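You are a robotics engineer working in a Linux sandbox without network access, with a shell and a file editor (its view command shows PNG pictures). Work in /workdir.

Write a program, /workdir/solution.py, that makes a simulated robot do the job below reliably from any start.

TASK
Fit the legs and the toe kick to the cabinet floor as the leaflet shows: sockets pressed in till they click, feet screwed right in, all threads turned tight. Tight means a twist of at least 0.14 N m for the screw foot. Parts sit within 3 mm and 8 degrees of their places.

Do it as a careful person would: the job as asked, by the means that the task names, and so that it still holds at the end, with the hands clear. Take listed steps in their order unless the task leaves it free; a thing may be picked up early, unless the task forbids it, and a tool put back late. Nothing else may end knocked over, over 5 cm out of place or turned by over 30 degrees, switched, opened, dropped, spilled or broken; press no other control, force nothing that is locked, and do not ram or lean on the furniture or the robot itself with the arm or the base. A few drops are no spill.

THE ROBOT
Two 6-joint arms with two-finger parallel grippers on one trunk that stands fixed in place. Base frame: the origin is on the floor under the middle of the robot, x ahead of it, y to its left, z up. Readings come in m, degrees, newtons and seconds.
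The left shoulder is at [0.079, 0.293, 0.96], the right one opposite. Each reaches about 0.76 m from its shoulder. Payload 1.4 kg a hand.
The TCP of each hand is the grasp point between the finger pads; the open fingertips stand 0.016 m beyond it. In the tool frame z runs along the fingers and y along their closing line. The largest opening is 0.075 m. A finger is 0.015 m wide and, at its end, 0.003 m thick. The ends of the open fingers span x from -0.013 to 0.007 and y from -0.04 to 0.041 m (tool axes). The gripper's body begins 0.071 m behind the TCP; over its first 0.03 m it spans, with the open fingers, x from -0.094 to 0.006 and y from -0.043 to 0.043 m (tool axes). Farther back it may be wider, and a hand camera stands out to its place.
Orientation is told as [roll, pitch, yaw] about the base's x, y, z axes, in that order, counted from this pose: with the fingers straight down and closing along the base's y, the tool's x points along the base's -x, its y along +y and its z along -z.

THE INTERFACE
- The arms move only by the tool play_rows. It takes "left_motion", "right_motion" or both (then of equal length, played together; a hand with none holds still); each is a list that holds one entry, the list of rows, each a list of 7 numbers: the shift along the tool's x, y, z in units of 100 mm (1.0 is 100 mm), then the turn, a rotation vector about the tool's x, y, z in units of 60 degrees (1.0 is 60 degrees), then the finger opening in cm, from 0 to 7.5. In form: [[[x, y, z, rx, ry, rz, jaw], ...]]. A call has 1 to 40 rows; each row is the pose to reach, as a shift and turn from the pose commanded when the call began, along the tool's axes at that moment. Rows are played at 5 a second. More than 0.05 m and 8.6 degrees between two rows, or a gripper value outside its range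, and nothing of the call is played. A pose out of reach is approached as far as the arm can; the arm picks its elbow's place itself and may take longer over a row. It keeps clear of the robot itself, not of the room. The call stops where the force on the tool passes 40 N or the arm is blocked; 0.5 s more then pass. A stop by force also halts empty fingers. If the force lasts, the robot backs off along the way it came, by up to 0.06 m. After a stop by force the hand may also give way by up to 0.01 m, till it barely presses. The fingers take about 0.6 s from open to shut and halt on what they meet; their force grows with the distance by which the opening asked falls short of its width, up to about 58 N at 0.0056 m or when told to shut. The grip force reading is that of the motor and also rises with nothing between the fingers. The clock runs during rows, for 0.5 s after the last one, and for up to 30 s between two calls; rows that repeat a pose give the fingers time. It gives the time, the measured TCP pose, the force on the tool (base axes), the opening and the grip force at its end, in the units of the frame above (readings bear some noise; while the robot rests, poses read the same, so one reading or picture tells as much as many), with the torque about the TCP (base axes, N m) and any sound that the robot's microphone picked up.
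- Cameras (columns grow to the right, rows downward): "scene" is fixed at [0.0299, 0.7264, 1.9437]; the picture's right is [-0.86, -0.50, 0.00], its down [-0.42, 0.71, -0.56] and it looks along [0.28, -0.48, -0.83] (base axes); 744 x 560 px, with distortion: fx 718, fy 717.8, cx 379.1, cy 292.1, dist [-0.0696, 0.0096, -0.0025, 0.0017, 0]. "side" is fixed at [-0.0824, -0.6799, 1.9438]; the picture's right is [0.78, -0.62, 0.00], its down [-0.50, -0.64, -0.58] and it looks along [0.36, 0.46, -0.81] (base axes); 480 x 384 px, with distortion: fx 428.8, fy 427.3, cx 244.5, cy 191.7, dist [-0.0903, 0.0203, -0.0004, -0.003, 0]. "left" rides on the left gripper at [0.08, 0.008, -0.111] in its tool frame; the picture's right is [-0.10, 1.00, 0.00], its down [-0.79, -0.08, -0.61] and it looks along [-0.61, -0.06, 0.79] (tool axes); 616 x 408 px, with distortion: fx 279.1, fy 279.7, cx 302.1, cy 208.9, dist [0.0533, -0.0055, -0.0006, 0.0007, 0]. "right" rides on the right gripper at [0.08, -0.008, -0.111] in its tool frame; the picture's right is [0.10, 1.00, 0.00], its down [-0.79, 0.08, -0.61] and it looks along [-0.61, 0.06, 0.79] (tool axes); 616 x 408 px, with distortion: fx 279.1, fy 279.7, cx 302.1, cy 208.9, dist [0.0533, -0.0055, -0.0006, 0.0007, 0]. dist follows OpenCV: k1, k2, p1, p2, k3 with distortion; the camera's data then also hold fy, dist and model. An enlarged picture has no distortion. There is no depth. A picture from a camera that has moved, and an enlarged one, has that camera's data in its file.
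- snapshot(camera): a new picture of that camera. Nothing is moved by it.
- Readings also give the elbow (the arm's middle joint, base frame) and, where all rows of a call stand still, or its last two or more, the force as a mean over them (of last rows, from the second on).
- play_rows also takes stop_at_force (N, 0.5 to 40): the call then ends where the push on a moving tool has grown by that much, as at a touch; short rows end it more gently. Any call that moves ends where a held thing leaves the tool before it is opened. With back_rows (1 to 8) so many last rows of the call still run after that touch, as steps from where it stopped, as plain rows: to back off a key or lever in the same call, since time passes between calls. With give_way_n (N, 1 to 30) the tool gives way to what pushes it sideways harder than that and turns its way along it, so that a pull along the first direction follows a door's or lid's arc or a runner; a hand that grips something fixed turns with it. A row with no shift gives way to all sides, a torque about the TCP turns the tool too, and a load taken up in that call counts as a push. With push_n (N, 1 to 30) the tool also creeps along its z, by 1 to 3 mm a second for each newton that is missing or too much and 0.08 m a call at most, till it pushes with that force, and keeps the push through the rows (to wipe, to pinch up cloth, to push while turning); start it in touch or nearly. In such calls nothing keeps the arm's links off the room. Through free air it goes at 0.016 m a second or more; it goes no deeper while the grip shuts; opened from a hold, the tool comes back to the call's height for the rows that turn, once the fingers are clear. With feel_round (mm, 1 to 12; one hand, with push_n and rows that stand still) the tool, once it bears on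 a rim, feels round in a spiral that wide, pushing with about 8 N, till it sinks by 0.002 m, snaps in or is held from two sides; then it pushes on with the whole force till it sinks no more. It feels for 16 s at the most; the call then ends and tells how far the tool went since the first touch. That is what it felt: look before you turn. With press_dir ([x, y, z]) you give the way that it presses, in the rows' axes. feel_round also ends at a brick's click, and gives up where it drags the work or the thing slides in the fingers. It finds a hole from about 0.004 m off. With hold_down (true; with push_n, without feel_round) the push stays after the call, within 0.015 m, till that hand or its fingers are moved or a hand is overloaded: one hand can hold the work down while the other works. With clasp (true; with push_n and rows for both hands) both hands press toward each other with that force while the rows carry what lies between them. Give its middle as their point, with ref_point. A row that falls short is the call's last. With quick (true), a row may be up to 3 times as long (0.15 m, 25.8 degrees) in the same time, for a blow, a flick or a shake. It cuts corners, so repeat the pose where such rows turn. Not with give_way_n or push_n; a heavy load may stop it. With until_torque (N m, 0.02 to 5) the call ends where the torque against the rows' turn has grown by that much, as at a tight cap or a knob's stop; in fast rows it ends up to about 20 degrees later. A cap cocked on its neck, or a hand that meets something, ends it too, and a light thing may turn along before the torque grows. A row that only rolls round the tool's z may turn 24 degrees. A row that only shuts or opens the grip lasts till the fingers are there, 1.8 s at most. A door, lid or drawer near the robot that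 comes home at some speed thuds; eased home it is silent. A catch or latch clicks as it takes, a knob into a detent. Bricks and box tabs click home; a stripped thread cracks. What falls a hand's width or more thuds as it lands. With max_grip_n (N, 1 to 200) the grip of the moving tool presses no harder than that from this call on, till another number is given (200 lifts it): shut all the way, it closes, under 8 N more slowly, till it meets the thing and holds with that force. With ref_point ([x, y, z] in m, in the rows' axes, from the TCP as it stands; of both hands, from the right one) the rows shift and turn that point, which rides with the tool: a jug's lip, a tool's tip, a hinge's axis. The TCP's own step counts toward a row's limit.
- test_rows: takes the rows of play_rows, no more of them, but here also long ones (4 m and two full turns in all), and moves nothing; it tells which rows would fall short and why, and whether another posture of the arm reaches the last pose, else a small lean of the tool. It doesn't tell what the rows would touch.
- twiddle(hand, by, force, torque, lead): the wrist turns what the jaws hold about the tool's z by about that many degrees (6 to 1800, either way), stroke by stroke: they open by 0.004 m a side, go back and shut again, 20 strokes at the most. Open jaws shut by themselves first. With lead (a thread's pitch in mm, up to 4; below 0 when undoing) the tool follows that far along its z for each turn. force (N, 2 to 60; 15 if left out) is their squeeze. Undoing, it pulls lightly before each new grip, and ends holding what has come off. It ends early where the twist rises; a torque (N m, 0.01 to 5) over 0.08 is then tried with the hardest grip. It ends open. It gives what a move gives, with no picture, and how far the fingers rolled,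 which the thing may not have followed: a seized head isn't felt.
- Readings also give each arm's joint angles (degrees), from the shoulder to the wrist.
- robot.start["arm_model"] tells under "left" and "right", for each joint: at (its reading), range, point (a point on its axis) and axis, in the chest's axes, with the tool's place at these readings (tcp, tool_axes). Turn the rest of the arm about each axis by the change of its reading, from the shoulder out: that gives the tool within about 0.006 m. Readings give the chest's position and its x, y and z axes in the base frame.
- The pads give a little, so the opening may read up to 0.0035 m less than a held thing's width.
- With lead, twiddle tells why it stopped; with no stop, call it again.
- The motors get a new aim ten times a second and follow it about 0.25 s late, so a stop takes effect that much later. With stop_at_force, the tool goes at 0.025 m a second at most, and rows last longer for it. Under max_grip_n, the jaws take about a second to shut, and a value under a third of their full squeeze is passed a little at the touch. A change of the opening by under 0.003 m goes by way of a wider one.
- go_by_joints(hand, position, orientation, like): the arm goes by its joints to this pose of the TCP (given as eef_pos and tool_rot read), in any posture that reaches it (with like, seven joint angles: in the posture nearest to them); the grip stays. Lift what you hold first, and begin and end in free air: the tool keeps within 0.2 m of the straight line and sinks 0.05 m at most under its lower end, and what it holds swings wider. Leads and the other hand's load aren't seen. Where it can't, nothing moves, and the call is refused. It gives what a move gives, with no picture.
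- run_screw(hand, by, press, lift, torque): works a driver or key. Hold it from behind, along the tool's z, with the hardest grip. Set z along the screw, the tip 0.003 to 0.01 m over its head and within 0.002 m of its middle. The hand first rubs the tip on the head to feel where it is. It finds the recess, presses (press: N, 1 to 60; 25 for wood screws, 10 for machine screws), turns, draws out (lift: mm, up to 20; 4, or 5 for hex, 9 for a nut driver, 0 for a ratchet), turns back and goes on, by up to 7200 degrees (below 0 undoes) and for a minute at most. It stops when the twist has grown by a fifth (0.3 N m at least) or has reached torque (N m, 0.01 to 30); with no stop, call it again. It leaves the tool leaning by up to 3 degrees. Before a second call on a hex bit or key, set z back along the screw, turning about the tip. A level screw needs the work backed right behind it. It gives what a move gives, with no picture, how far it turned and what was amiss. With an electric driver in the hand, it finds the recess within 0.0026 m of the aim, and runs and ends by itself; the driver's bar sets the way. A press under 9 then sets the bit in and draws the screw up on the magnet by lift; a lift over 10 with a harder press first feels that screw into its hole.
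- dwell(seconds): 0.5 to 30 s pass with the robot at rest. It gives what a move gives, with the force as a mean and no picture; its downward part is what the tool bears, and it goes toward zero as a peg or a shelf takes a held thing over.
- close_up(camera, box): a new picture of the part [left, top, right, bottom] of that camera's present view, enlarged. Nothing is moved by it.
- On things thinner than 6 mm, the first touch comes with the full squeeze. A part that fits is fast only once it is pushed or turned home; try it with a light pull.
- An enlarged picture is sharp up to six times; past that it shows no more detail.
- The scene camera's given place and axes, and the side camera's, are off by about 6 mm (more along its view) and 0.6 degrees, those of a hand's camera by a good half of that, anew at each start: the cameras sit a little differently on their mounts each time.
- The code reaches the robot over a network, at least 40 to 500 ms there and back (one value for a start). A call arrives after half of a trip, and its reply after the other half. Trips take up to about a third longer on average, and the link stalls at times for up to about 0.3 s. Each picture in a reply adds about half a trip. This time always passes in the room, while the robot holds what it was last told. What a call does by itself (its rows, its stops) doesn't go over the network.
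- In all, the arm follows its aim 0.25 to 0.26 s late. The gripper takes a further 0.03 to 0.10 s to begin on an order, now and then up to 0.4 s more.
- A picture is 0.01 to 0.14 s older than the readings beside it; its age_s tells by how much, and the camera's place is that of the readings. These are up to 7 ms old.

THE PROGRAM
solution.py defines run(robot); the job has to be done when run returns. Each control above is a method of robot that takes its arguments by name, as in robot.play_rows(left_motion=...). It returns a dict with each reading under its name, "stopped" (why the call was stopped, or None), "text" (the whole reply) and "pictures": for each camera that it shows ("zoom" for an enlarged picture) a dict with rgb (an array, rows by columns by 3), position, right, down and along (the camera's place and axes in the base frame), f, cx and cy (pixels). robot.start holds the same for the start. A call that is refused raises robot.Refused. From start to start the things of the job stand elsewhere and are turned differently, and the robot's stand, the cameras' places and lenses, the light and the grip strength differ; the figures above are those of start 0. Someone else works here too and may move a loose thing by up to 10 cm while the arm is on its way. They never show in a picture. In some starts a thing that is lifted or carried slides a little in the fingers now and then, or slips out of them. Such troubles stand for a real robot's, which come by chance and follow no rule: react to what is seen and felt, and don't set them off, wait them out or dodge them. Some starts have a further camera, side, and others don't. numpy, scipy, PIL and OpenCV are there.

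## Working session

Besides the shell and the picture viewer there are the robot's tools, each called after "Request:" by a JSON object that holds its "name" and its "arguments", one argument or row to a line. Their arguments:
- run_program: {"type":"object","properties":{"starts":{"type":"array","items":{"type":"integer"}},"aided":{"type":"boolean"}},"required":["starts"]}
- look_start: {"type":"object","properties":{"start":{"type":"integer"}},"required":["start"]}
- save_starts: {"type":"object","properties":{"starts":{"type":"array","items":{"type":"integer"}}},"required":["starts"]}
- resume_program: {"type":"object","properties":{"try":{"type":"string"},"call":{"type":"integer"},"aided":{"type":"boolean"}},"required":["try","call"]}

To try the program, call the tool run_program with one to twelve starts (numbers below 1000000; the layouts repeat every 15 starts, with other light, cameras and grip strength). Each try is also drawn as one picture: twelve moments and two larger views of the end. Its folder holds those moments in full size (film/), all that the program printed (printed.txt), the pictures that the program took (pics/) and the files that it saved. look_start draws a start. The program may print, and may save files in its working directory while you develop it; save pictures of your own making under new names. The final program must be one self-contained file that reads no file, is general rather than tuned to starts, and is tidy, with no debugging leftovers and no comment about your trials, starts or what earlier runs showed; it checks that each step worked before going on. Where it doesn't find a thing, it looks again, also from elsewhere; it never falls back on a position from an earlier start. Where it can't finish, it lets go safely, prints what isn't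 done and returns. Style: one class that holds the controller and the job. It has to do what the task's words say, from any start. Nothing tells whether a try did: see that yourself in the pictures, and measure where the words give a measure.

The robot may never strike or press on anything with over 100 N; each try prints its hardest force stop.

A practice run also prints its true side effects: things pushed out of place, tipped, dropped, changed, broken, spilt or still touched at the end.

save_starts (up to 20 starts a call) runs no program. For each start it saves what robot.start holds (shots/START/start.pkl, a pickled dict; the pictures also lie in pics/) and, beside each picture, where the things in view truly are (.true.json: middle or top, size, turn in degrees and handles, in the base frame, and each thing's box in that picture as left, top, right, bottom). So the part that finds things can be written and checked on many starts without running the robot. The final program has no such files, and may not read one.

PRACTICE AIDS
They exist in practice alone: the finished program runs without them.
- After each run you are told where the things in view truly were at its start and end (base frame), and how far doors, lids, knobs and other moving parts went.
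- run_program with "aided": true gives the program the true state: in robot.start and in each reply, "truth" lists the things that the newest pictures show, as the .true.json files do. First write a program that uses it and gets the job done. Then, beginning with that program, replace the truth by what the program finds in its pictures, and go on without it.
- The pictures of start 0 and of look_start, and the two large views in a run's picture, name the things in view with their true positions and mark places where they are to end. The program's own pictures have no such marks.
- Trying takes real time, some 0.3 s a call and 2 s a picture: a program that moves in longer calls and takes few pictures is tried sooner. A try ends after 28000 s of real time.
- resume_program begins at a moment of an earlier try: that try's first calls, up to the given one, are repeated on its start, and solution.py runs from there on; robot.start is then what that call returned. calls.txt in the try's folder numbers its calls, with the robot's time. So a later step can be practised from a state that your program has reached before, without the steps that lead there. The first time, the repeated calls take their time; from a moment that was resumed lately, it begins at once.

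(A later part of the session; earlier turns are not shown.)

```bash
cd /workdir; cat src/j_control.py
```

```text
class CabinetFitter:
    """The controller of both arms, and the job. A step that goes wrong raises RuntimeError."""

    def __init__(self, robot):
        self.robot = robot
        self.reading = robot.start
        self.clicked = False
        self.lenses = {name: make_view(picture) for name, picture in robot.start["pictures"].items()}
        self.stands = {name: shift(z=-BENCH_HEIGHT) @ lens.pose for name, lens in self.lenses.items() if name not in HANDS}
        self.arms = [self.make_arm(hand) for hand in HANDS]
        self.fixtures = {"bench": (BENCH, np.eye(4))}
        self.loose = []
        self.fitted = {}  # by the kind's name and the leg
        self.tight = set()
        self.kick_hung, self.hangings, self.drags = False, 0, 0
        self.doubts = []  # places where a close look didn't find what a survey had
        self.floor_seen = None
        self.framed = self.ready = self.surveyed = False
        self.setbacks = 0
        self.random = np.random.default_rng(0)

    # ------------------------------------------------------------------------------------------ controller

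    def make_arm(self, hand):
        """aim is where the joints should be, trail how far they stay behind an order, sent the last order."""
        links = arm_links(self.reading["arm_model"][hand], np.array(self.reading["chest position"]))
        read = self.read_pose(hand)
        joints = backward(links, read)[0]
        return SimpleNamespace(
            name=hand, links=links, stand=shift(z=-BENCH_HEIGHT), errors=np.zeros_like(ERROR_SPREAD), sightings=[],
            mount=inverse(read) @ self.lenses[hand].pose, joints=joints, aim=joints, sent=joints, trail=np.zeros(6),
            play=np.zeros(6), gap=OPEN, load=None, park=joints)

    def read_pose(self, hand):
        axes = Rotation.from_euler("xyz", self.reading[f"{hand}_tool_rot"], degrees=True).as_matrix()
        return rigid(axes @ FINGERS_DOWN, self.reading[f"{hand}_eef_pos"])

    def note_joints(self, arm, joints):
        arm.play = np.clip(arm.play + (joints - arm.joints) / (0.15 * DEG), -1, 1)
        arm.joints = joints

    def call(self, control, **arguments):
        """Calls a control that moves; tells why it stopped or fell short, or None."""
        self.reading = getattr(self.robot, control)(**arguments)
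        self.clicked |= "snap" in str(self.reading.get("heard"))
        for arm in self.arms:
            self.note_joints(arm, backward(arm.links, self.read_pose(arm.name))[0])
        return self.reading["stopped"] or next((key for key in self.reading if "out of reach" in key), None)

    def pose(self, arm):
        return true_pose(arm, arm.joints, arm.play)

    def load_pose(self, arm):
        return self.pose(arm) @ arm.load.grip

    def slab(self):
        arm = max(self.arms, key=lambda one: len(one.sightings))
        return SLAB, true_stand(arm, arm.errors) @ rigid(place=-hand_offset(arm.errors))

    def width(self, arm):
        return self.reading[f"{arm.name}_finger_gap"]

    def row_lengths(self, arm, path):
        """The steps of a path of joint angles as shares of what one row may take."""
        poses = forward(arm.links, path)
        steps = to_twist(inverse(poses[:-1]) @ poses[1:])
        return np.max([np.linalg.norm(steps[:, :3], axis=1) / (45 * MM), np.linalg.norm(steps[:, 3:], axis=1) / (7.8 * DEG),
                       np.abs(np.diff(path, axis=0)).max(1) / (12 * DEG)], 0)

    def play(self, arm, path, **options):
        """Plays a path of joint angles, one row each, in as few calls as may be. Tells why it stopped, or None."""
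        corners = np.vstack([arm.sent, np.clip(path + arm.trail, *(arm.links.limits + (0.3 * DEG, -0.3 * DEG)).T)])
        parts = np.ceil(self.row_lengths(arm, corners) / (2.9 if options.get("quick") else 1.04) + 1e-6).astype(int)
        orders = np.vstack([np.linspace(a, b, count + 1)[1:] for a, b, count in zip(corners, corners[1:], parts)])
        for part in np.split(orders, range(40, len(orders), 40)):
            twists = to_twist(inverse(forward(arm.links, arm.sent)) @ forward(arm.links, part))
            rows = np.c_[twists[:, :3] * 10, twists[:, 3:] / (60 * DEG), np.full(len(part), arm.gap * 100)]
            start = arm.sent
            for joints in part:
                moved = np.abs(joints - start) > 1.5 * DEG
                arm.play, start = np.where(moved, np.sign(joints - start), arm.play), np.where(moved, joints, start)
            arm.joints = np.where(start == arm.sent, arm.joints, start - arm.play * DEG)
            stopped = self.call("play_rows", **{f"{arm.name}_motion": [rows.round(6).tolist()]}, **options)
            arm.aim, arm.sent = part[-1] - arm.trail, part[-1]
            if stopped:
                arm.aim, arm.sent, arm.trail = arm.joints, arm.joints, np.zeros(6)
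                return stopped
        return None

    def follow(self, arm, path, **options):
        """Plays a path that nothing should stop, and comes to rest."""
        stopped = self.play(arm, np.vstack([path, path[-1]]), **options)
        if stopped:
            raise RuntimeError(f"the {arm.name} arm was stopped: {stopped}")

    def rows_along(self, arm, corners, speed=1.0):
        """Joint angles, a row apart, along straight lines in joint space through the corners."""
        fine = through(corners, DEG)
        cost = np.r_[0, np.cumsum(self.row_lengths(arm, fine) / speed + 1e-9)]
        pace = np.ones(int(np.ceil(cost[-1])) + (cost[-1] > 1))
        pace[[0, -1]] = 0.5
        marks = np.cumsum(pace) / pace.sum() * cost[-1]
        return np.stack([np.interp(marks, cost, column) for column in fine.T], 1)

    def move(self, arm, pose, speed=0.6):
        """Takes the TCP along a straight line to a pose, as far as that lies within reach."""
        start = true_pose(arm, arm.aim)
        line, room = joints_for(arm, blend(start, pose, np.linspace(0, 1, 2 + int(apart(start, pose) / (5 * MM)))))
        within = np.logical_and.accumulate(room > min(room[0], 0) - 2 * DEG)
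        self.follow(arm, self.rows_along(arm, [arm.aim, *line[within]], speed))

    def travel(self, arm, joints, blind=False):
        """Takes an arm round everything to some joint angles; blind, also round things that aren't known yet."""
        for other in self.arms:
            if other is not arm and not np.array_equal(joints, arm.park):
                self.park(other, blind)
        balls = hand_balls(arm, self.width(arm) if arm.load else max(self.width(arm), arm.gap))
        balls = np.vstack([balls, load_balls(arm.load)]) if arm.load else balls
        bodies = self.bodies() + [(BENCH, shift(z=0.1))] * blind + [self.slab()] * bool(arm.load)
        route = find_route(arm, arm.aim, joints, balls, bodies)
        if route is None:
            raise RuntimeError(f"there is no clear way for the {arm.name} arm")
        arm.trail = self.leaning(arm, UP * (KICK_WEIGHT if arm.load and arm.load.kind.large else 0), self.pose(arm)[:3, 3])
        self.follow(arm, np.vstack([self.rows_along(arm, stretch, 0.8 if arm.load else 1.0) for stretch in route]))

    def choose_parks(self, middle):
        """Picks for each arm a posture beside the robot in which it hides little of the bench from the fixed cameras."""
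        points = lattice((-200, 300), (-500, 500), (30, 30), 50)[:, :3]
        weights = np.where((np.abs(points[:, :2]) < 0.21).all(1), 4, 1) / len(points)
        for arm in self.arms:
            parks = [np.array([np.sign(arm.links.base[1]) * swivel, -12, 112, 70, 0, 0]) * DEG for swivel in (62, 85, 110, 135)]
            costs = [sum(weights @ hidden(points + middle, camera[:3, 3], shape.solids, pose) for camera in self.stands.values())
                     for shape, pose in (robot_shape(arm, joints) for joints in parks)]
            arm.park = parks[np.argmin(costs + 0.03 * np.arange(4) + self.random.uniform(0, 0.1 * self.setbacks, 4))]

    def parked(self, arm):
        return np.abs(arm.aim - arm.park).max() < 3 * DEG

    def park(self, arm, blind=False):
        if not self.parked(arm):
            self.travel(arm, arm.park, blind)

    def renew_order(self, arm):
        """Orders the present aim outright: rows count from the last order, which a stop leaves uncertain."""
        pose = forward(arm.links, arm.aim)
        angles = Rotation.from_matrix(pose[:3, :3] @ FINGERS_DOWN).as_euler("xyz", degrees=True)
        self.call("go_by_joints", hand=arm.name, position=pose[:3, 3].tolist(), orientation=angles.tolist(),
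                  like=list(self.reading[f"{arm.name}_joint angles"]))
        arm.sent, arm.trail = arm.aim, np.zeros(6)

    def trim(self, arm, share=1.0):
        """Takes up how far the joints stand from their aim in free air, for the next orders."""
        arm.trail = arm.trail + share * (arm.aim - arm.joints)

    def settle(self, arm, within, tries=2):
        """Works off the joints' friction until the TCP stands where it is aimed. Tells how far off it stays."""
        for _ in range(tries):
            if apart(self.pose(arm), true_pose(arm, arm.aim)) > within:
                self.trim(arm, 0.8)
                self.play(arm, arm.aim[None])
        return apart(self.pose(arm), true_pose(arm, arm.aim))

    def leaning(self, arm, force, point, torque=(0.0, 0.0, 0.0)):
        """How far the joints' aim has to lie ahead of them so that the hand bears on a point with this force."""
        lever = point - self.pose(arm)[:3, 3]
        load = np.r_[force @ arm.stand[:3, :3], (torque + np.cross(lever, force)) @ arm.stand[:3, :3]]
        return load @ jacobian(arm.links, arm.joints) / STIFFNESS

    def set_gap(self, arm, gap, **options):
        arm.gap = min(gap, OPEN)
        self.play(arm, (arm.sent - arm.trail)[None], **options)

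    # --------------------------------------------------------------------------------------------- cameras

    def camera_pose(self, name):
        if name in self.stands:
            return self.stands[name]
        arm = self.arms[HANDS.index(name)]
        return self.pose(arm) @ arm.mount @ from_twist(arm.errors[MOUNT])

    def photo(self, name, points=None, margin=0.15):
        """A picture with the best known pose of its camera; enlarged about the points where some are given."""
        lens = self.lenses[name]
        if points is None:
            picture = self.robot.snapshot(camera=name)["pictures"][name]
        else:
            pixels = np.clip(project(lens, points, self.camera_pose(name)), 0, lens.size - 1)
            share = np.clip(((pixels.max(0) - pixels.min(0)) / lens.size).max() * (1 + 2 * margin), 1 / 6, 1)
            half = lens.size * share / 2
            middle = np.clip((pixels.max(0) + pixels.min(0)) / 2, half, lens.size - half)
            window = [int(round(value)) for value in (*(middle - half), *(middle + half))]
            picture = self.robot.close_up(camera=name, box=window)["pictures"]["zoom"]
        view = make_view(picture)
        view.name = name
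        if name in HANDS:
            arm = self.arms[HANDS.index(name)]
            self.note_joints(arm, backward(arm.links, view.pose @ inverse(arm.mount))[0])
        view.pose, view.screens = self.camera_pose(name), self.camera_screens(name)
        return view

    def camera_screens(self, name):
        """What stands in a camera's way, other than the things of the job."""
        screens = [self.fixtures["leaflet"]] if "leaflet" in self.fixtures else []
        for arm in self.arms:
            screens += [robot_shape(arm, arm.joints, arm.name != name), *gripper_screens(self.pose(arm), self.width(arm))]
        return screens

    def find_floor(self):
        """Finds the cabinet floor by its holes in the fixed cameras, and refers all cameras and arms to it."""
        found = {}
        for name in self.stands:
            for tiles in ([None], [carry(shift(0.25, y), TILE) for y in (-0.3, 0.0, 0.3)]):
                views = [self.photo(name, tile, 0) for tile in tiles]
                spots = np.vstack([on_plane(view.pose, rays(view, dark_spots(view, view.focal[0] * 9 * MM)), FLOOR_TOP)
                                   for view in views])
                floor = match_pattern(spots[np.hypot(spots[:, 0], spots[:, 1]) < 0.9])
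                if floor is not None:
                    found[name] = floor
                    break
        stands, floors = {}, list(found.values())
        for name in list(self.stands) if found else ():
            given = self.stands[name]
            self.stands[name] = inverse(found.get(name, floors[0])) @ given
            view = self.photo(name, HOLES, 0.3)
            width = view.focal[0] * 8 * MM / np.linalg.norm(view.pose[:3, 3])
            fit = pose_from_holes(view, dark_spots(view, width), view.pose, np.r_[[12 * MM] * 3, [1 * DEG] * 3], 2 * width)
            self.stands[name] = given
            if fit and fit.count >= 6:
                stands[name] = fit.pose
        if not stands:
            raise RuntimeError("the cabinet floor wasn't found")
        self.stands, self.framed = stands, True
        for arm in self.arms:
            arm.stand = inverse(blend(floors[0], floors[-1], 0.5)) @ arm.stand

    def learn(self, arm, fit):
        """Adds a measured pose of the hand's camera to what is known of the arm's errors."""
        slack = np.diag(np.r_[[0.35 * MM] * 3, [0.07 * DEG] * 3] ** 2)
        weight = np.linalg.cholesky(np.linalg.inv(fit.covariance + slack)).T
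        arm.sightings.append((arm.joints, arm.play, inverse(fit.pose), weight))
        joints, play, seen, weights = (np.array(column) for column in zip(*arm.sightings))

        def misses(scaled):
            errors = scaled * ERROR_SPREAD
            cameras = true_pose(arm, joints, play, errors) @ arm.mount @ from_twist(errors[MOUNT])
            return np.r_[(weights @ to_twist(seen @ cameras)[..., None]).ravel(), scaled]

        arm.errors = least_squares(misses, arm.errors / ERROR_SPREAD, loss="soft_l1", f_scale=2.0, max_nfev=12).x * ERROR_SPREAD

    def sight_holes(self, arm):
        """Measures the pose of a hand's camera by the floor's holes, if it sees enough of them."""
        view = self.photo(arm.name)
        spots = dark_spots(view, view.focal[0] * 8 * MM / max(view.pose[2, 3] - FLOOR_TOP, 0.1))
        fit = None
        if len(arm.sightings) > 2:
            fit = pose_from_holes(view, spots, view.pose, np.r_[[5 * MM] * 3, [1 * DEG] * 3], view.focal[0] * 1.5 * DEG)
        if (fit is None or fit.count < 8) and len(spots) >= 8:
            fit = search_holes(view, spots, self.pose(arm))
        if fit and fit.count >= 6:
            self.learn(arm, fit)

    def calibrate(self, arm):
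        """Learns an arm's errors from looks at the floor in different postures; more of them where some fail."""
        base = carry(arm.stand, [arm.links.base])[0]
        for number, (turn, pitch, back, height) in enumerate(CALIBRATION):
            if number >= 7 and len(arm.sightings) >= 6:
                break
            yaw = np.arctan2(-base[1], -base[0]) + turn * DEG
            place = np.array([-back * np.cos(yaw), -back * np.sin(yaw), height])
            steps = np.arange(-0.15, 0.25, 0.01)
            poses = tool_pose(place + np.outer(steps, np.r_[unit(base[:2] - place[:2]), 0]), yaw, pitch * DEG)
            costs = pose_costs(arm, poses, OPEN, [(LEAFLET_ROOM, shift(x=-20 * MM) @ self.fixtures["leaflet"][1])], 0)
            if np.isfinite(costs).any():
                try:
                    self.travel(arm, joints_for(arm, poses[(costs + 25 * np.abs(steps)).argmin()])[0], blind=True)
                except RuntimeError:
                    self.renew_order(arm)
                self.sight_holes(arm)
```

```bash
cd /workdir; cat src/k_survey.py src/l_handle.py
```

```text
    # ---------------------------------------------------------------------------------- what is on the bench

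    def things(self, name):
        return [thing for thing in self.loose if thing.kind.name == name]

    def known(self):
        return [*self.loose, *self.fitted.values()]

    def missing(self, name):
        return KINDS[name].count - sum(thing.kind.name == name for thing in self.known())

    def open_legs(self, name):
        return [leg for leg in (FRONT_LEGS if name == "clip" else range(len(LEGS))) if (name, leg) not in self.fitted]

    def screens(self, *without):
        return [(thing.kind.shape, thing.pose) for thing in self.known() if all(thing is not other for other in without)]

    def bodies(self, *without):
        return [*self.fixtures.values(), (FLOOR, np.eye(4)), *self.screens(*without)]

    def grounds(self):
        return [(FLOOR, np.eye(4)), *((HOLDER, holder.pose) for holder in self.things("holder"))]

    def forget(self, thing):
        self.loose = [other for other in self.loose if other is not thing]
        self.fitted = {key: other for key, other in self.fitted.items() if other is not thing}

    def find_leaflet(self):
        views = [self.photo(name, carry(shift(0.3), TILE), 0) for name in self.stands]
        fit = search_views(views, KINDS["leaflet"], (0.2, 0.4, -0.2, 0.2))
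        if not fit or fit.score < FOUND - 0.04 * self.setbacks:
            raise RuntimeError("the leaflet wasn't found")
        self.fixtures["leaflet"] = (LEAFLET_ROOM, fit.pose)

    def follow_floor(self):
        """Measures where the floor lies now, and refers everything to that."""
        views = [self.photo(name, FLOOR.corners, 0.25) for name in self.stands]
        fit = fit_shape(views, FLOOR, np.eye(4), resting_spread(np.eye(4), 4 * MM, 0.1 * MM, 1 * DEG, 0, 0.02 * DEG), self.screens())
        if not fit or fit.score < SURE:
            fit = best_of((fit, search_views(views, KINDS["floor"], (-0.15, 0.15, -0.15, 0.15))))
        if not fit or fit.score < LIKELY:
            return
        floor = level(*fit.pose[:2, 3], 0, heading(fit.pose))
        self.floor_seen = floor if self.floor_seen is None else self.floor_seen
        moved = floor @ inverse(self.floor_seen)
        if np.abs(carry(moved, HOLES) - HOLES).max() > 1 * MM:
            self.refer_to(moved)

    def on_floor(self, thing):
        return ground_height(thing.pose[None, :3, 3], self.grounds()[:1])[0] > 0

    def refer_to(self, floor):
        """Refers everything to a new pose of the floor."""
        back = inverse(floor)
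        self.stands = {name: back @ pose for name, pose in self.stands.items()}
        self.fixtures = {name: (shape, back @ pose) for name, (shape, pose) in self.fixtures.items()}
        for arm in self.arms:
            arm.stand = back @ arm.stand
        for thing in self.loose:
            thing.pose = thing.pose if self.on_floor(thing) else back @ thing.pose

    def refit(self, views, thing, sideways):
        """The fit of a resting thing near where it is thought to be, or None if too little of that place shows."""
        spread = resting_spread(thing.pose, sideways, 2 * MM, (1.5 if thing.kind.large else 5) * DEG,
                                20 * DEG * (thing.kind.name == "tube"))
        fit = fit_shape(views, thing.kind.shape, thing.pose, spread, [*self.grounds()[:1], *self.screens(thing)])
        return fit if fit and shows_enough(fit, thing.kind, 0.6) else None

    def rating(self, views, thing):
        """How well the cameras that should see a thing do show it; the better where two of them agree."""
        scores = {}
        for view in views:
            fit = self.refit([view], thing, 2.5 * MM)
            if fit:
                scores[view.name] = max(scores.get(view.name, 0), fit.score)
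        return np.mean(list(scores.values())) + 0.07 * (len(scores) - 1) if scores else 0.0

    def wanted(self, thing):
        """Whether a thing that seems to be seen is one that is missing."""
        middle = middle_of(thing)
        doubted = sum(np.linalg.norm(middle - place) < 15 * MM for place in self.doubts) > 1
        return self.missing(thing.kind.name) > 0 and not doubted and not overlaps(thing.kind, middle[None], self.known())[0]

    def accept(self, fits, score):
        for fit in sorted(fits, key=lambda one: -one.score):
            if fit.score > score and self.wanted(fit):
                self.loose.append(SimpleNamespace(kind=fit.kind, pose=fit.pose))

    def spot_things(self, views):
        """Looks in the views for what is missing: the large things first, then upright parts, then fallen ones.

        Gives the fits that remain in doubt.
        """
        fits = []
        for names, tilts, least, score in ((LARGE_THINGS, slice(1), FOUND, HINT), (LEG_PARTS, slice(1), HINT, SURE),
                                           (LEG_PARTS, slice(1, None), HINT, CERTAIN)):
            for view, name in itertools.product(views, names):
                if self.missing(name) and KINDS[name].tilts[tilts]:
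                    for fit in search_view(view, KINDS[name], KINDS[name].tilts[tilts], BENCH_AREA, self.grounds(),
                                           self.known(), 3 + 2 * self.missing(name)):
                        if fit.score > least and self.wanted(fit):
                            fit.score = self.rating(views, fit) if len(views) > 1 else fit.score
                            fits.append(fit)
                            self.accept([fit] * (name in LEG_PARTS), CERTAIN + 0.04)
            self.accept(fits, score)
        return sorted(filter(self.wanted, fits), key=lambda fit: -fit.score)

    def look_over(self, place):
        """A picture of a place on the bench from above, by the hand that gets there best; None if neither does."""
        choices = []
        for arm in self.arms:
            base = carry(arm.stand, [arm.links.base])[0]
            turn, pitch, height = np.array(list(itertools.product((0, -25, 25), range(-10, 46, 5), (0.19, 0.22, 0.25)))).T
            poses = tool_pose(height[:, None] * UP, np.arctan2(*(place - base[:2])[::-1]) + turn * DEG, pitch * DEG)
            cameras = poses @ arm.mount
            sights = cameras[:, :3, :3] @ (0, -0.3, 1)
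            poses[:, :2, 3] += place - (cameras[:, :3, 3] - sights * cameras[:, 2:3, 3] / sights[:, 2:])[:, :2]
            costs = pose_costs(arm, poses, OPEN, self.bodies() + [(BENCH, shift(z=0.1))], 0) + np.abs(pitch) / 10 - height * 15
            choices.append((costs.min(), arm, poses[costs.argmin()]))
        cost, arm, pose = min(choices, key=lambda choice: choice[0])
        if np.isinf(cost):
            return None
        self.travel(arm, joints_for(arm, pose)[0], blind=True)
        return self.photo(arm.name)

    def survey(self):
        """Finds every loose thing anew: in the fixed cameras, then with the hands' cameras what those don't show."""
        for arm in self.arms:
            self.park(arm, blind=True)
            self.renew_order(arm)
        self.follow_floor()
        views = [self.photo(name, carry(shift(y=y), TILE), 0) for y in (0.0, 0.34, -0.34) for name in self.stands]
        lost = [thing for thing in self.loose if self.rating(views, thing) < (FOUND if thing.kind.large else LIKELY)]
        for thing in lost:
            self.forget(thing)
        self.check_open_legs(views)
        hints, looks = self.spot_things(views), []
        for hint, place in [*((hint, middle_of(hint)[:2]) for hint in lost + hints), *((None, place) for place in LOOKOUTS)]:
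            needed = self.wanted(hint) if hint else any(map(self.missing, LARGE_THINGS + LEG_PARTS))
            if needed and all(np.linalg.norm(np.subtract(place, other)) > 60 * MM for other in looks):
                looks.append(place)
                close = list(filter(None, [self.look_over(np.array(place))]))
                self.check_open_legs(close)
                hints += self.spot_things(close)
        self.accept(hints, LIKELY)
        self.accept([hint for hint in hints if hint.kind.large], FOUND)
        for kick in self.things("toe kick"):
            self.see_standing(kick)
            self.fixtures.setdefault("stand", (STAND_SHAPE, level(*kick.pose[:2, 3], STAND_TOP, heading(kick.pose))))

    def check_open_legs(self, views):
        """Finds a part that has come to rest on its leg although it wasn't seen home."""
        for name in [name for name in LEG_PARTS if self.open_legs(name)][:1]:
            kind = KINDS[name]
            for leg in self.open_legs(name):
                yaws = YAWS if name == "clip" else YAWS[:1]
                spread = np.r_[np.array([1.5, 1.5, 3]) * MM, np.array([1, 1, 4]) * DEG]
                fits = [fit_shape(views, kind.shape, level(*LEGS[leg], kind.seat, yaw), spread, self.screens(), 1) for yaw in yaws]
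                fit = best_of(fits)
                if fit and fit.score > LIKELY and self.missing(name):
                    self.note_on_leg(SimpleNamespace(kind=kind, pose=fit.pose), leg, 2.5 * MM)

    def note_on_leg(self, part, leg, slack):
        """Counts a part that was seen on its leg as fitted if it is low enough and turned right, else as loose."""
        kind = part.kind
        turned = kind.name == "clip" and abs(heading(part.pose)) > CLIP_SLACK
        if turned or (part.pose[2, 3] > kind.seat + slack and kind.name != "foot"):
            self.loose.append(part)
        else:
            self.fitted[kind.name, leg] = part
            part.pose = level(*(part.pose[:2, 3] if kind.name != "socket" else LEGS[leg]), kind.seat, heading(part.pose))

    # -------------------------------------------------------------------------------------- taking and leaving

    def prospects(self, kind, tilted, fitting, without, reserved):
        """Where a part in the hand may go, with the cost from there on; and the cost onward from each grasp.

        It goes to an open leg if it is for fitting now, or to a free spot from which it is taken anew.
        """
        bodies, alike = self.bodies(*without), like_turns(kind)
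        goals = np.array([level(*LEGS[leg], kind.seat) for leg in self.open_legs(kind.name)])
        goal_costs = 6.0 * (goals[:, 0, 3] < 0)
        direct = np.min([folded(kind, grasp_table(self.arms, kind, goal, bodies, kind.entry - kind.seat + HOVER)) + cost
                         for goal, cost in zip(goals, goal_costs)], 0) + blindness(grasps(kind.name)[0][0])
        reserved = [*reserved, *((leg, 85 * MM) for leg in LEGS), *(((KICK_READY[0, 3], y), 60 * MM) for y in (-0.04, 0.04))]
        rests, tables, risks = [], [], []
        for number, spot in enumerate(staging_spots(self.bodies(), self.grounds(), reserved)):
            for tilt in kind.tilts[:2 if tilted and number < 7 else 1]:
                for yaw in YAWS[::2] if tilt else YAWS[:1]:
                    rest = level(*spot, yaw) @ resting(kind, tilt)
                    if distances(carry(shift(z=12 * MM) @ rest, kind.shape.corners), bodies).min() > 10 * MM:
                        table = grasp_table(self.arms, kind, rest, bodies)
                        for turn in range(1 if tilt and kind.name == "socket" else direct.shape[1]):
                            rests.append(rest @ spin(2, YAWS[turn]))
                            tables.append(folded(kind, np.roll(table, -turn, 1)))
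                            risks.append(6.0 * (kind.name == "tube" and not tilt))
        if not rests:
            raise RuntimeError("there is no free spot on the bench")
        held, rest_costs = staging_costs(direct, np.array(tables), np.array(risks))
        if not fitting:
            goal_costs, rest_costs = goal_costs + np.inf, np.minimum(rest_costs, 10 * STAGING)
            held = (np.array(tables) + rest_costs[:, None, None, None, None]).min(0)
        goals, rests = ((np.array(poses)[:, None] @ alike).reshape(-1, 4, 4) for poses in (goals, rests))
        return SimpleNamespace(held=np.tile(held, (1, len(alike), 1, 1)), goals=goals, rests=rests,
                               goal_costs=np.repeat(goal_costs, len(alike)), rest_costs=np.repeat(rest_costs, len(alike)))

    def rise_for(self, thing):
        """How far a thing has to be lifted to be free."""
        on_leg = np.linalg.norm(LEGS - thing.pose[:2, 3], axis=1).min() < 10 * MM
        return max(RISE, (thing.kind.entry + HOVER - thing.pose[2, 3]) * on_leg)

    def best_grasp(self, thing, prospects, without=(), near=None):
        """The best way to take a part; where an arm is given as near, one that differs little from how that stands."""
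        kind, bodies = thing.kind, self.bodies(thing, *without)
        poses = grasps(kind.name)[0]
        table = grasp_table(self.arms, kind, thing.pose, bodies, self.rise_for(thing)) + prospects.held
        table += self.random.uniform(0, min(self.setbacks, 4), table.shape[:3] + (1,))
        for number, arm in enumerate(self.arms):
            if arm is near:
                table[number] += 1.5 * (3 - np.einsum("ij,...ij", self.pose(arm)[:3, :3], (thing.pose @ poses)[..., :3, :3])) * 4
            elif near or self.parked(arm):
                table[number] += 5 if near else 1
        best = np.unravel_index(table.argmin(), table.shape)
        return SimpleNamespace(cost=table[best], arm=self.arms[best[0]], pose=poses[best[1:]], thing=thing, prospects=prospects)

    def plan(self, parts, fitting, without=(), reserved=()):
        """The best grasp of any of these parts of one kind, or None."""
        tilted = any(lean(part.pose) > 30 * DEG for part in parts)
        prospects = self.prospects(parts[0].kind, tilted, fitting, [*without, *parts[:len(parts) == 1]], reserved)
        best = min((self.best_grasp(part, prospects, without) for part in parts), key=lambda grasp: grasp.cost)
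        return best if np.isfinite(best.cost) else None

    def look_closely(self, arm, thing):
        """Measures a resting thing anew with the camera of the hand that is over it."""
        corners = carry(thing.pose, thing.kind.shape.corners)
        fit = self.refit([self.photo(arm.name, corners, 0.3)], thing, 4 * MM)
        if not fit or fit.score < LIKELY:
            fit = best_of((fit, self.refit([self.photo(arm.name, corners, 1.0)], thing, 10 * MM)))
        if not fit or fit.score < FOUND:
            self.doubts.append(middle_of(thing))
            self.forget(thing)
            raise RuntimeError(f"the {thing.kind.name} isn't where it was seen")
        thing.pose = fit.pose

    def go_over(self, grasp):
        grasp.arm.gap = min(grasp.thing.kind.width + SPARE, OPEN)
        self.travel(grasp.arm, joints_for(grasp.arm, shift(z=self.rise_for(grasp.thing)) @ grasp.thing.pose @ grasp.pose)[0])

    def fetch(self, grasp):
        """Goes to a part, looks at it, and takes it with the grasp that then seems best. Gives the arm, or None
        if the part turns out to lie so that no grasp serves."""
        thing = grasp.thing
        for _ in range(3):
            self.go_over(grasp)
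            arm = grasp.arm
            self.look_closely(arm, thing)
            grasp = self.best_grasp(thing, grasp.prospects, near=arm)
            if np.isinf(grasp.cost):
                return None
            if grasp.arm is arm and np.linalg.norm(to_twist(inverse(self.pose(arm)) @ thing.pose @ grasp.pose)[3:]) < 25 * DEG:
                break
        self.go_over(grasp)
        self.close_on(grasp.arm, thing, thing.pose @ grasp.pose)
        self.move(grasp.arm, shift(z=self.rise_for(thing)) @ thing.pose @ grasp.pose, 0.4)
        self.regard_load(grasp.arm)
        return grasp.arm

    def draw_nearer(self, nip):
        """Draws a part that no grasp reaches towards the arm, by the fingertips."""
        arm, part, how = nip.arm, nip.part, nips(nip.part.kind.name)
        arm.gap, place = how.gap, middle_of(part)
        self.travel(arm, joints_for(arm, shift(z=NIP_RISE) @ nip.hand @ how.back)[0])
        self.look_closely(arm, part)
        hand = rigid(place=middle_of(part) - place) @ nip.hand
        for pose in (shift(z=0.0 if how.gap else 12 * MM) @ hand @ how.back, hand):
            self.trim(arm, 0.7)
            self.move(arm, pose, 0.15)
        self.settle(arm, 1 * MM)
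        self.forget(part)
        self.surveyed = False
        self.set_gap(arm, 0, max_grip_n=10)
        for share in (0.1, 0.3, 0.6, 1):
            end = rigid(place=share * nip.way + how.lift * UP) @ hand
            self.move(arm, end, 0.15)
            self.trim(arm, 0.6)
        self.set_gap(arm, how.gap)
        end = end @ how.back if how.gap else rigid(place=14 * MM * UP - 22 * MM * unit(nip.way)) @ end
        self.move(arm, end, 0.15)
        self.move(arm, shift(z=RISE) @ end, 0.3)

    def close_on(self, arm, thing, hand):
        """Brings the open hand down to a pose at a thing, and grips the thing; a little higher if the first grip is amiss."""
        gap = arm.gap
        self.trim(arm)
        self.move(arm, shift(z=0.7 * RISE) @ hand)
        self.trim(arm, 0.7)
        for higher in (0, 3 * MM):
            self.move(arm, shift(z=higher) @ hand, 0.35)
            if self.settle(arm, 1.5 * MM) > (12 if thing.kind.large else 7) * MM:
                raise RuntimeError(f"the hand didn't get down to the {thing.kind.name}")
            self.set_gap(arm, 0, max_grip_n=200)
            self.forget(thing)
            if -4.5 * MM < self.width(arm) - thing.kind.width < 2.5 * MM:
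                grip = inverse(self.pose(arm)) @ thing.pose
                arm.load = SimpleNamespace(kind=thing.kind, grip=grip, width=self.width(arm), origin=thing.pose)
                return
            self.set_gap(arm, gap)
        raise RuntimeError(f"the fingers didn't close on the {thing.kind.name}")

    def holds(self, arm):
        return arm.load is not None and abs(self.width(arm) - arm.load.width) < 6 * MM

    def regard_load(self, arm, also=np.zeros((0, 3))):
        """Measures how a part sits in the hand, in a picture that also shows some points. Gives that picture."""
        load = arm.load
        if not self.holds(arm):
            raise RuntimeError(f"the {load.kind.name} has left the hand")
        view = self.photo(arm.name, np.vstack([carry(self.load_pose(arm), load.kind.shape.corners), also]))
        best = None
        for scale in (1, 3):
            fit = fit_shape([view], load.kind.shape, self.load_pose(arm), held_spread(load, scale), self.screens(), 3 * scale)
            best = fit if fit and (not best or fit.score > best.score) else best
            if best and best.score > SURE:
                break
        if best and best.score < FOUND:
            raise RuntimeError(f"the {load.kind.name} isn't seen in the hand")
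        if best:
            load.grip = inverse(self.pose(arm)) @ best.pose
        return view

    def load_joints(self, arm, pose):
        """Joint angles that bring the load to a pose."""
        return joints_for(arm, pose @ inverse(arm.load.grip))[0]

    def bear(self, arm, pose, force):
        """Aims the load at a pose and bears down on it with a force."""
        order = self.load_joints(arm, pose) + self.leaning(arm, -UP * force, pose[:3, 3])
        stopped = self.play(arm, np.array([(arm.aim + order) / 2, order, order]))
        if not self.holds(arm):
            raise RuntimeError(f"the {arm.load.kind.name} has left the hand")
        return stopped

    def release(self, arm, rise):
        """Eases off, opens the fingers and rises."""
        self.play(arm, arm.joints[None])
        hand, arm.load = true_pose(arm, arm.aim), None
        self.set_gap(arm, self.width(arm) + SPARE + 2 * MM)
        self.move(arm, shift(z=rise) @ hand, 0.5)

    def best_place(self, arm, poses, costs, rise):
        """The cost and the pose of the best of some places for the load."""
        usable = np.isfinite(costs)
        costs = costs[usable] + pose_costs(arm, poses[usable] @ inverse(arm.load.grip), arm.load.width + SPARE, self.bodies(), rise, 25 * DEG)
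        return (costs.min(), poses[usable][costs.argmin()]) if len(costs) else (np.inf, None)

    def set_down(self, arm, prospects):
        """Sets the load down on the best free spot, or else where it came from."""
        cost, rest = self.best_place(arm, prospects.rests, np.minimum(prospects.rest_costs, 10 * STAGING), RISE)
        rest, kind = rest if np.isfinite(cost) else arm.load.origin, arm.load.kind
        self.travel(arm, self.load_joints(arm, shift(z=RISE) @ rest))
        self.regard_load(arm)
        self.trim(arm)
        self.move(arm, shift(z=8 * MM) @ rest @ inverse(arm.load.grip), 0.4)
        self.trim(arm, 0.7)
        self.move(arm, shift(z=-1 * MM) @ rest @ inverse(arm.load.grip), 0.06)
        self.bear(arm, shift(z=-3 * MM) @ rest, 2)
        thing = SimpleNamespace(kind=kind, pose=shift(*(self.load_pose(arm) - rest)[:2, 3]) @ rest)
        self.loose.append(thing)
        self.release(arm, RISE)
        self.look_closely(arm, thing)
```

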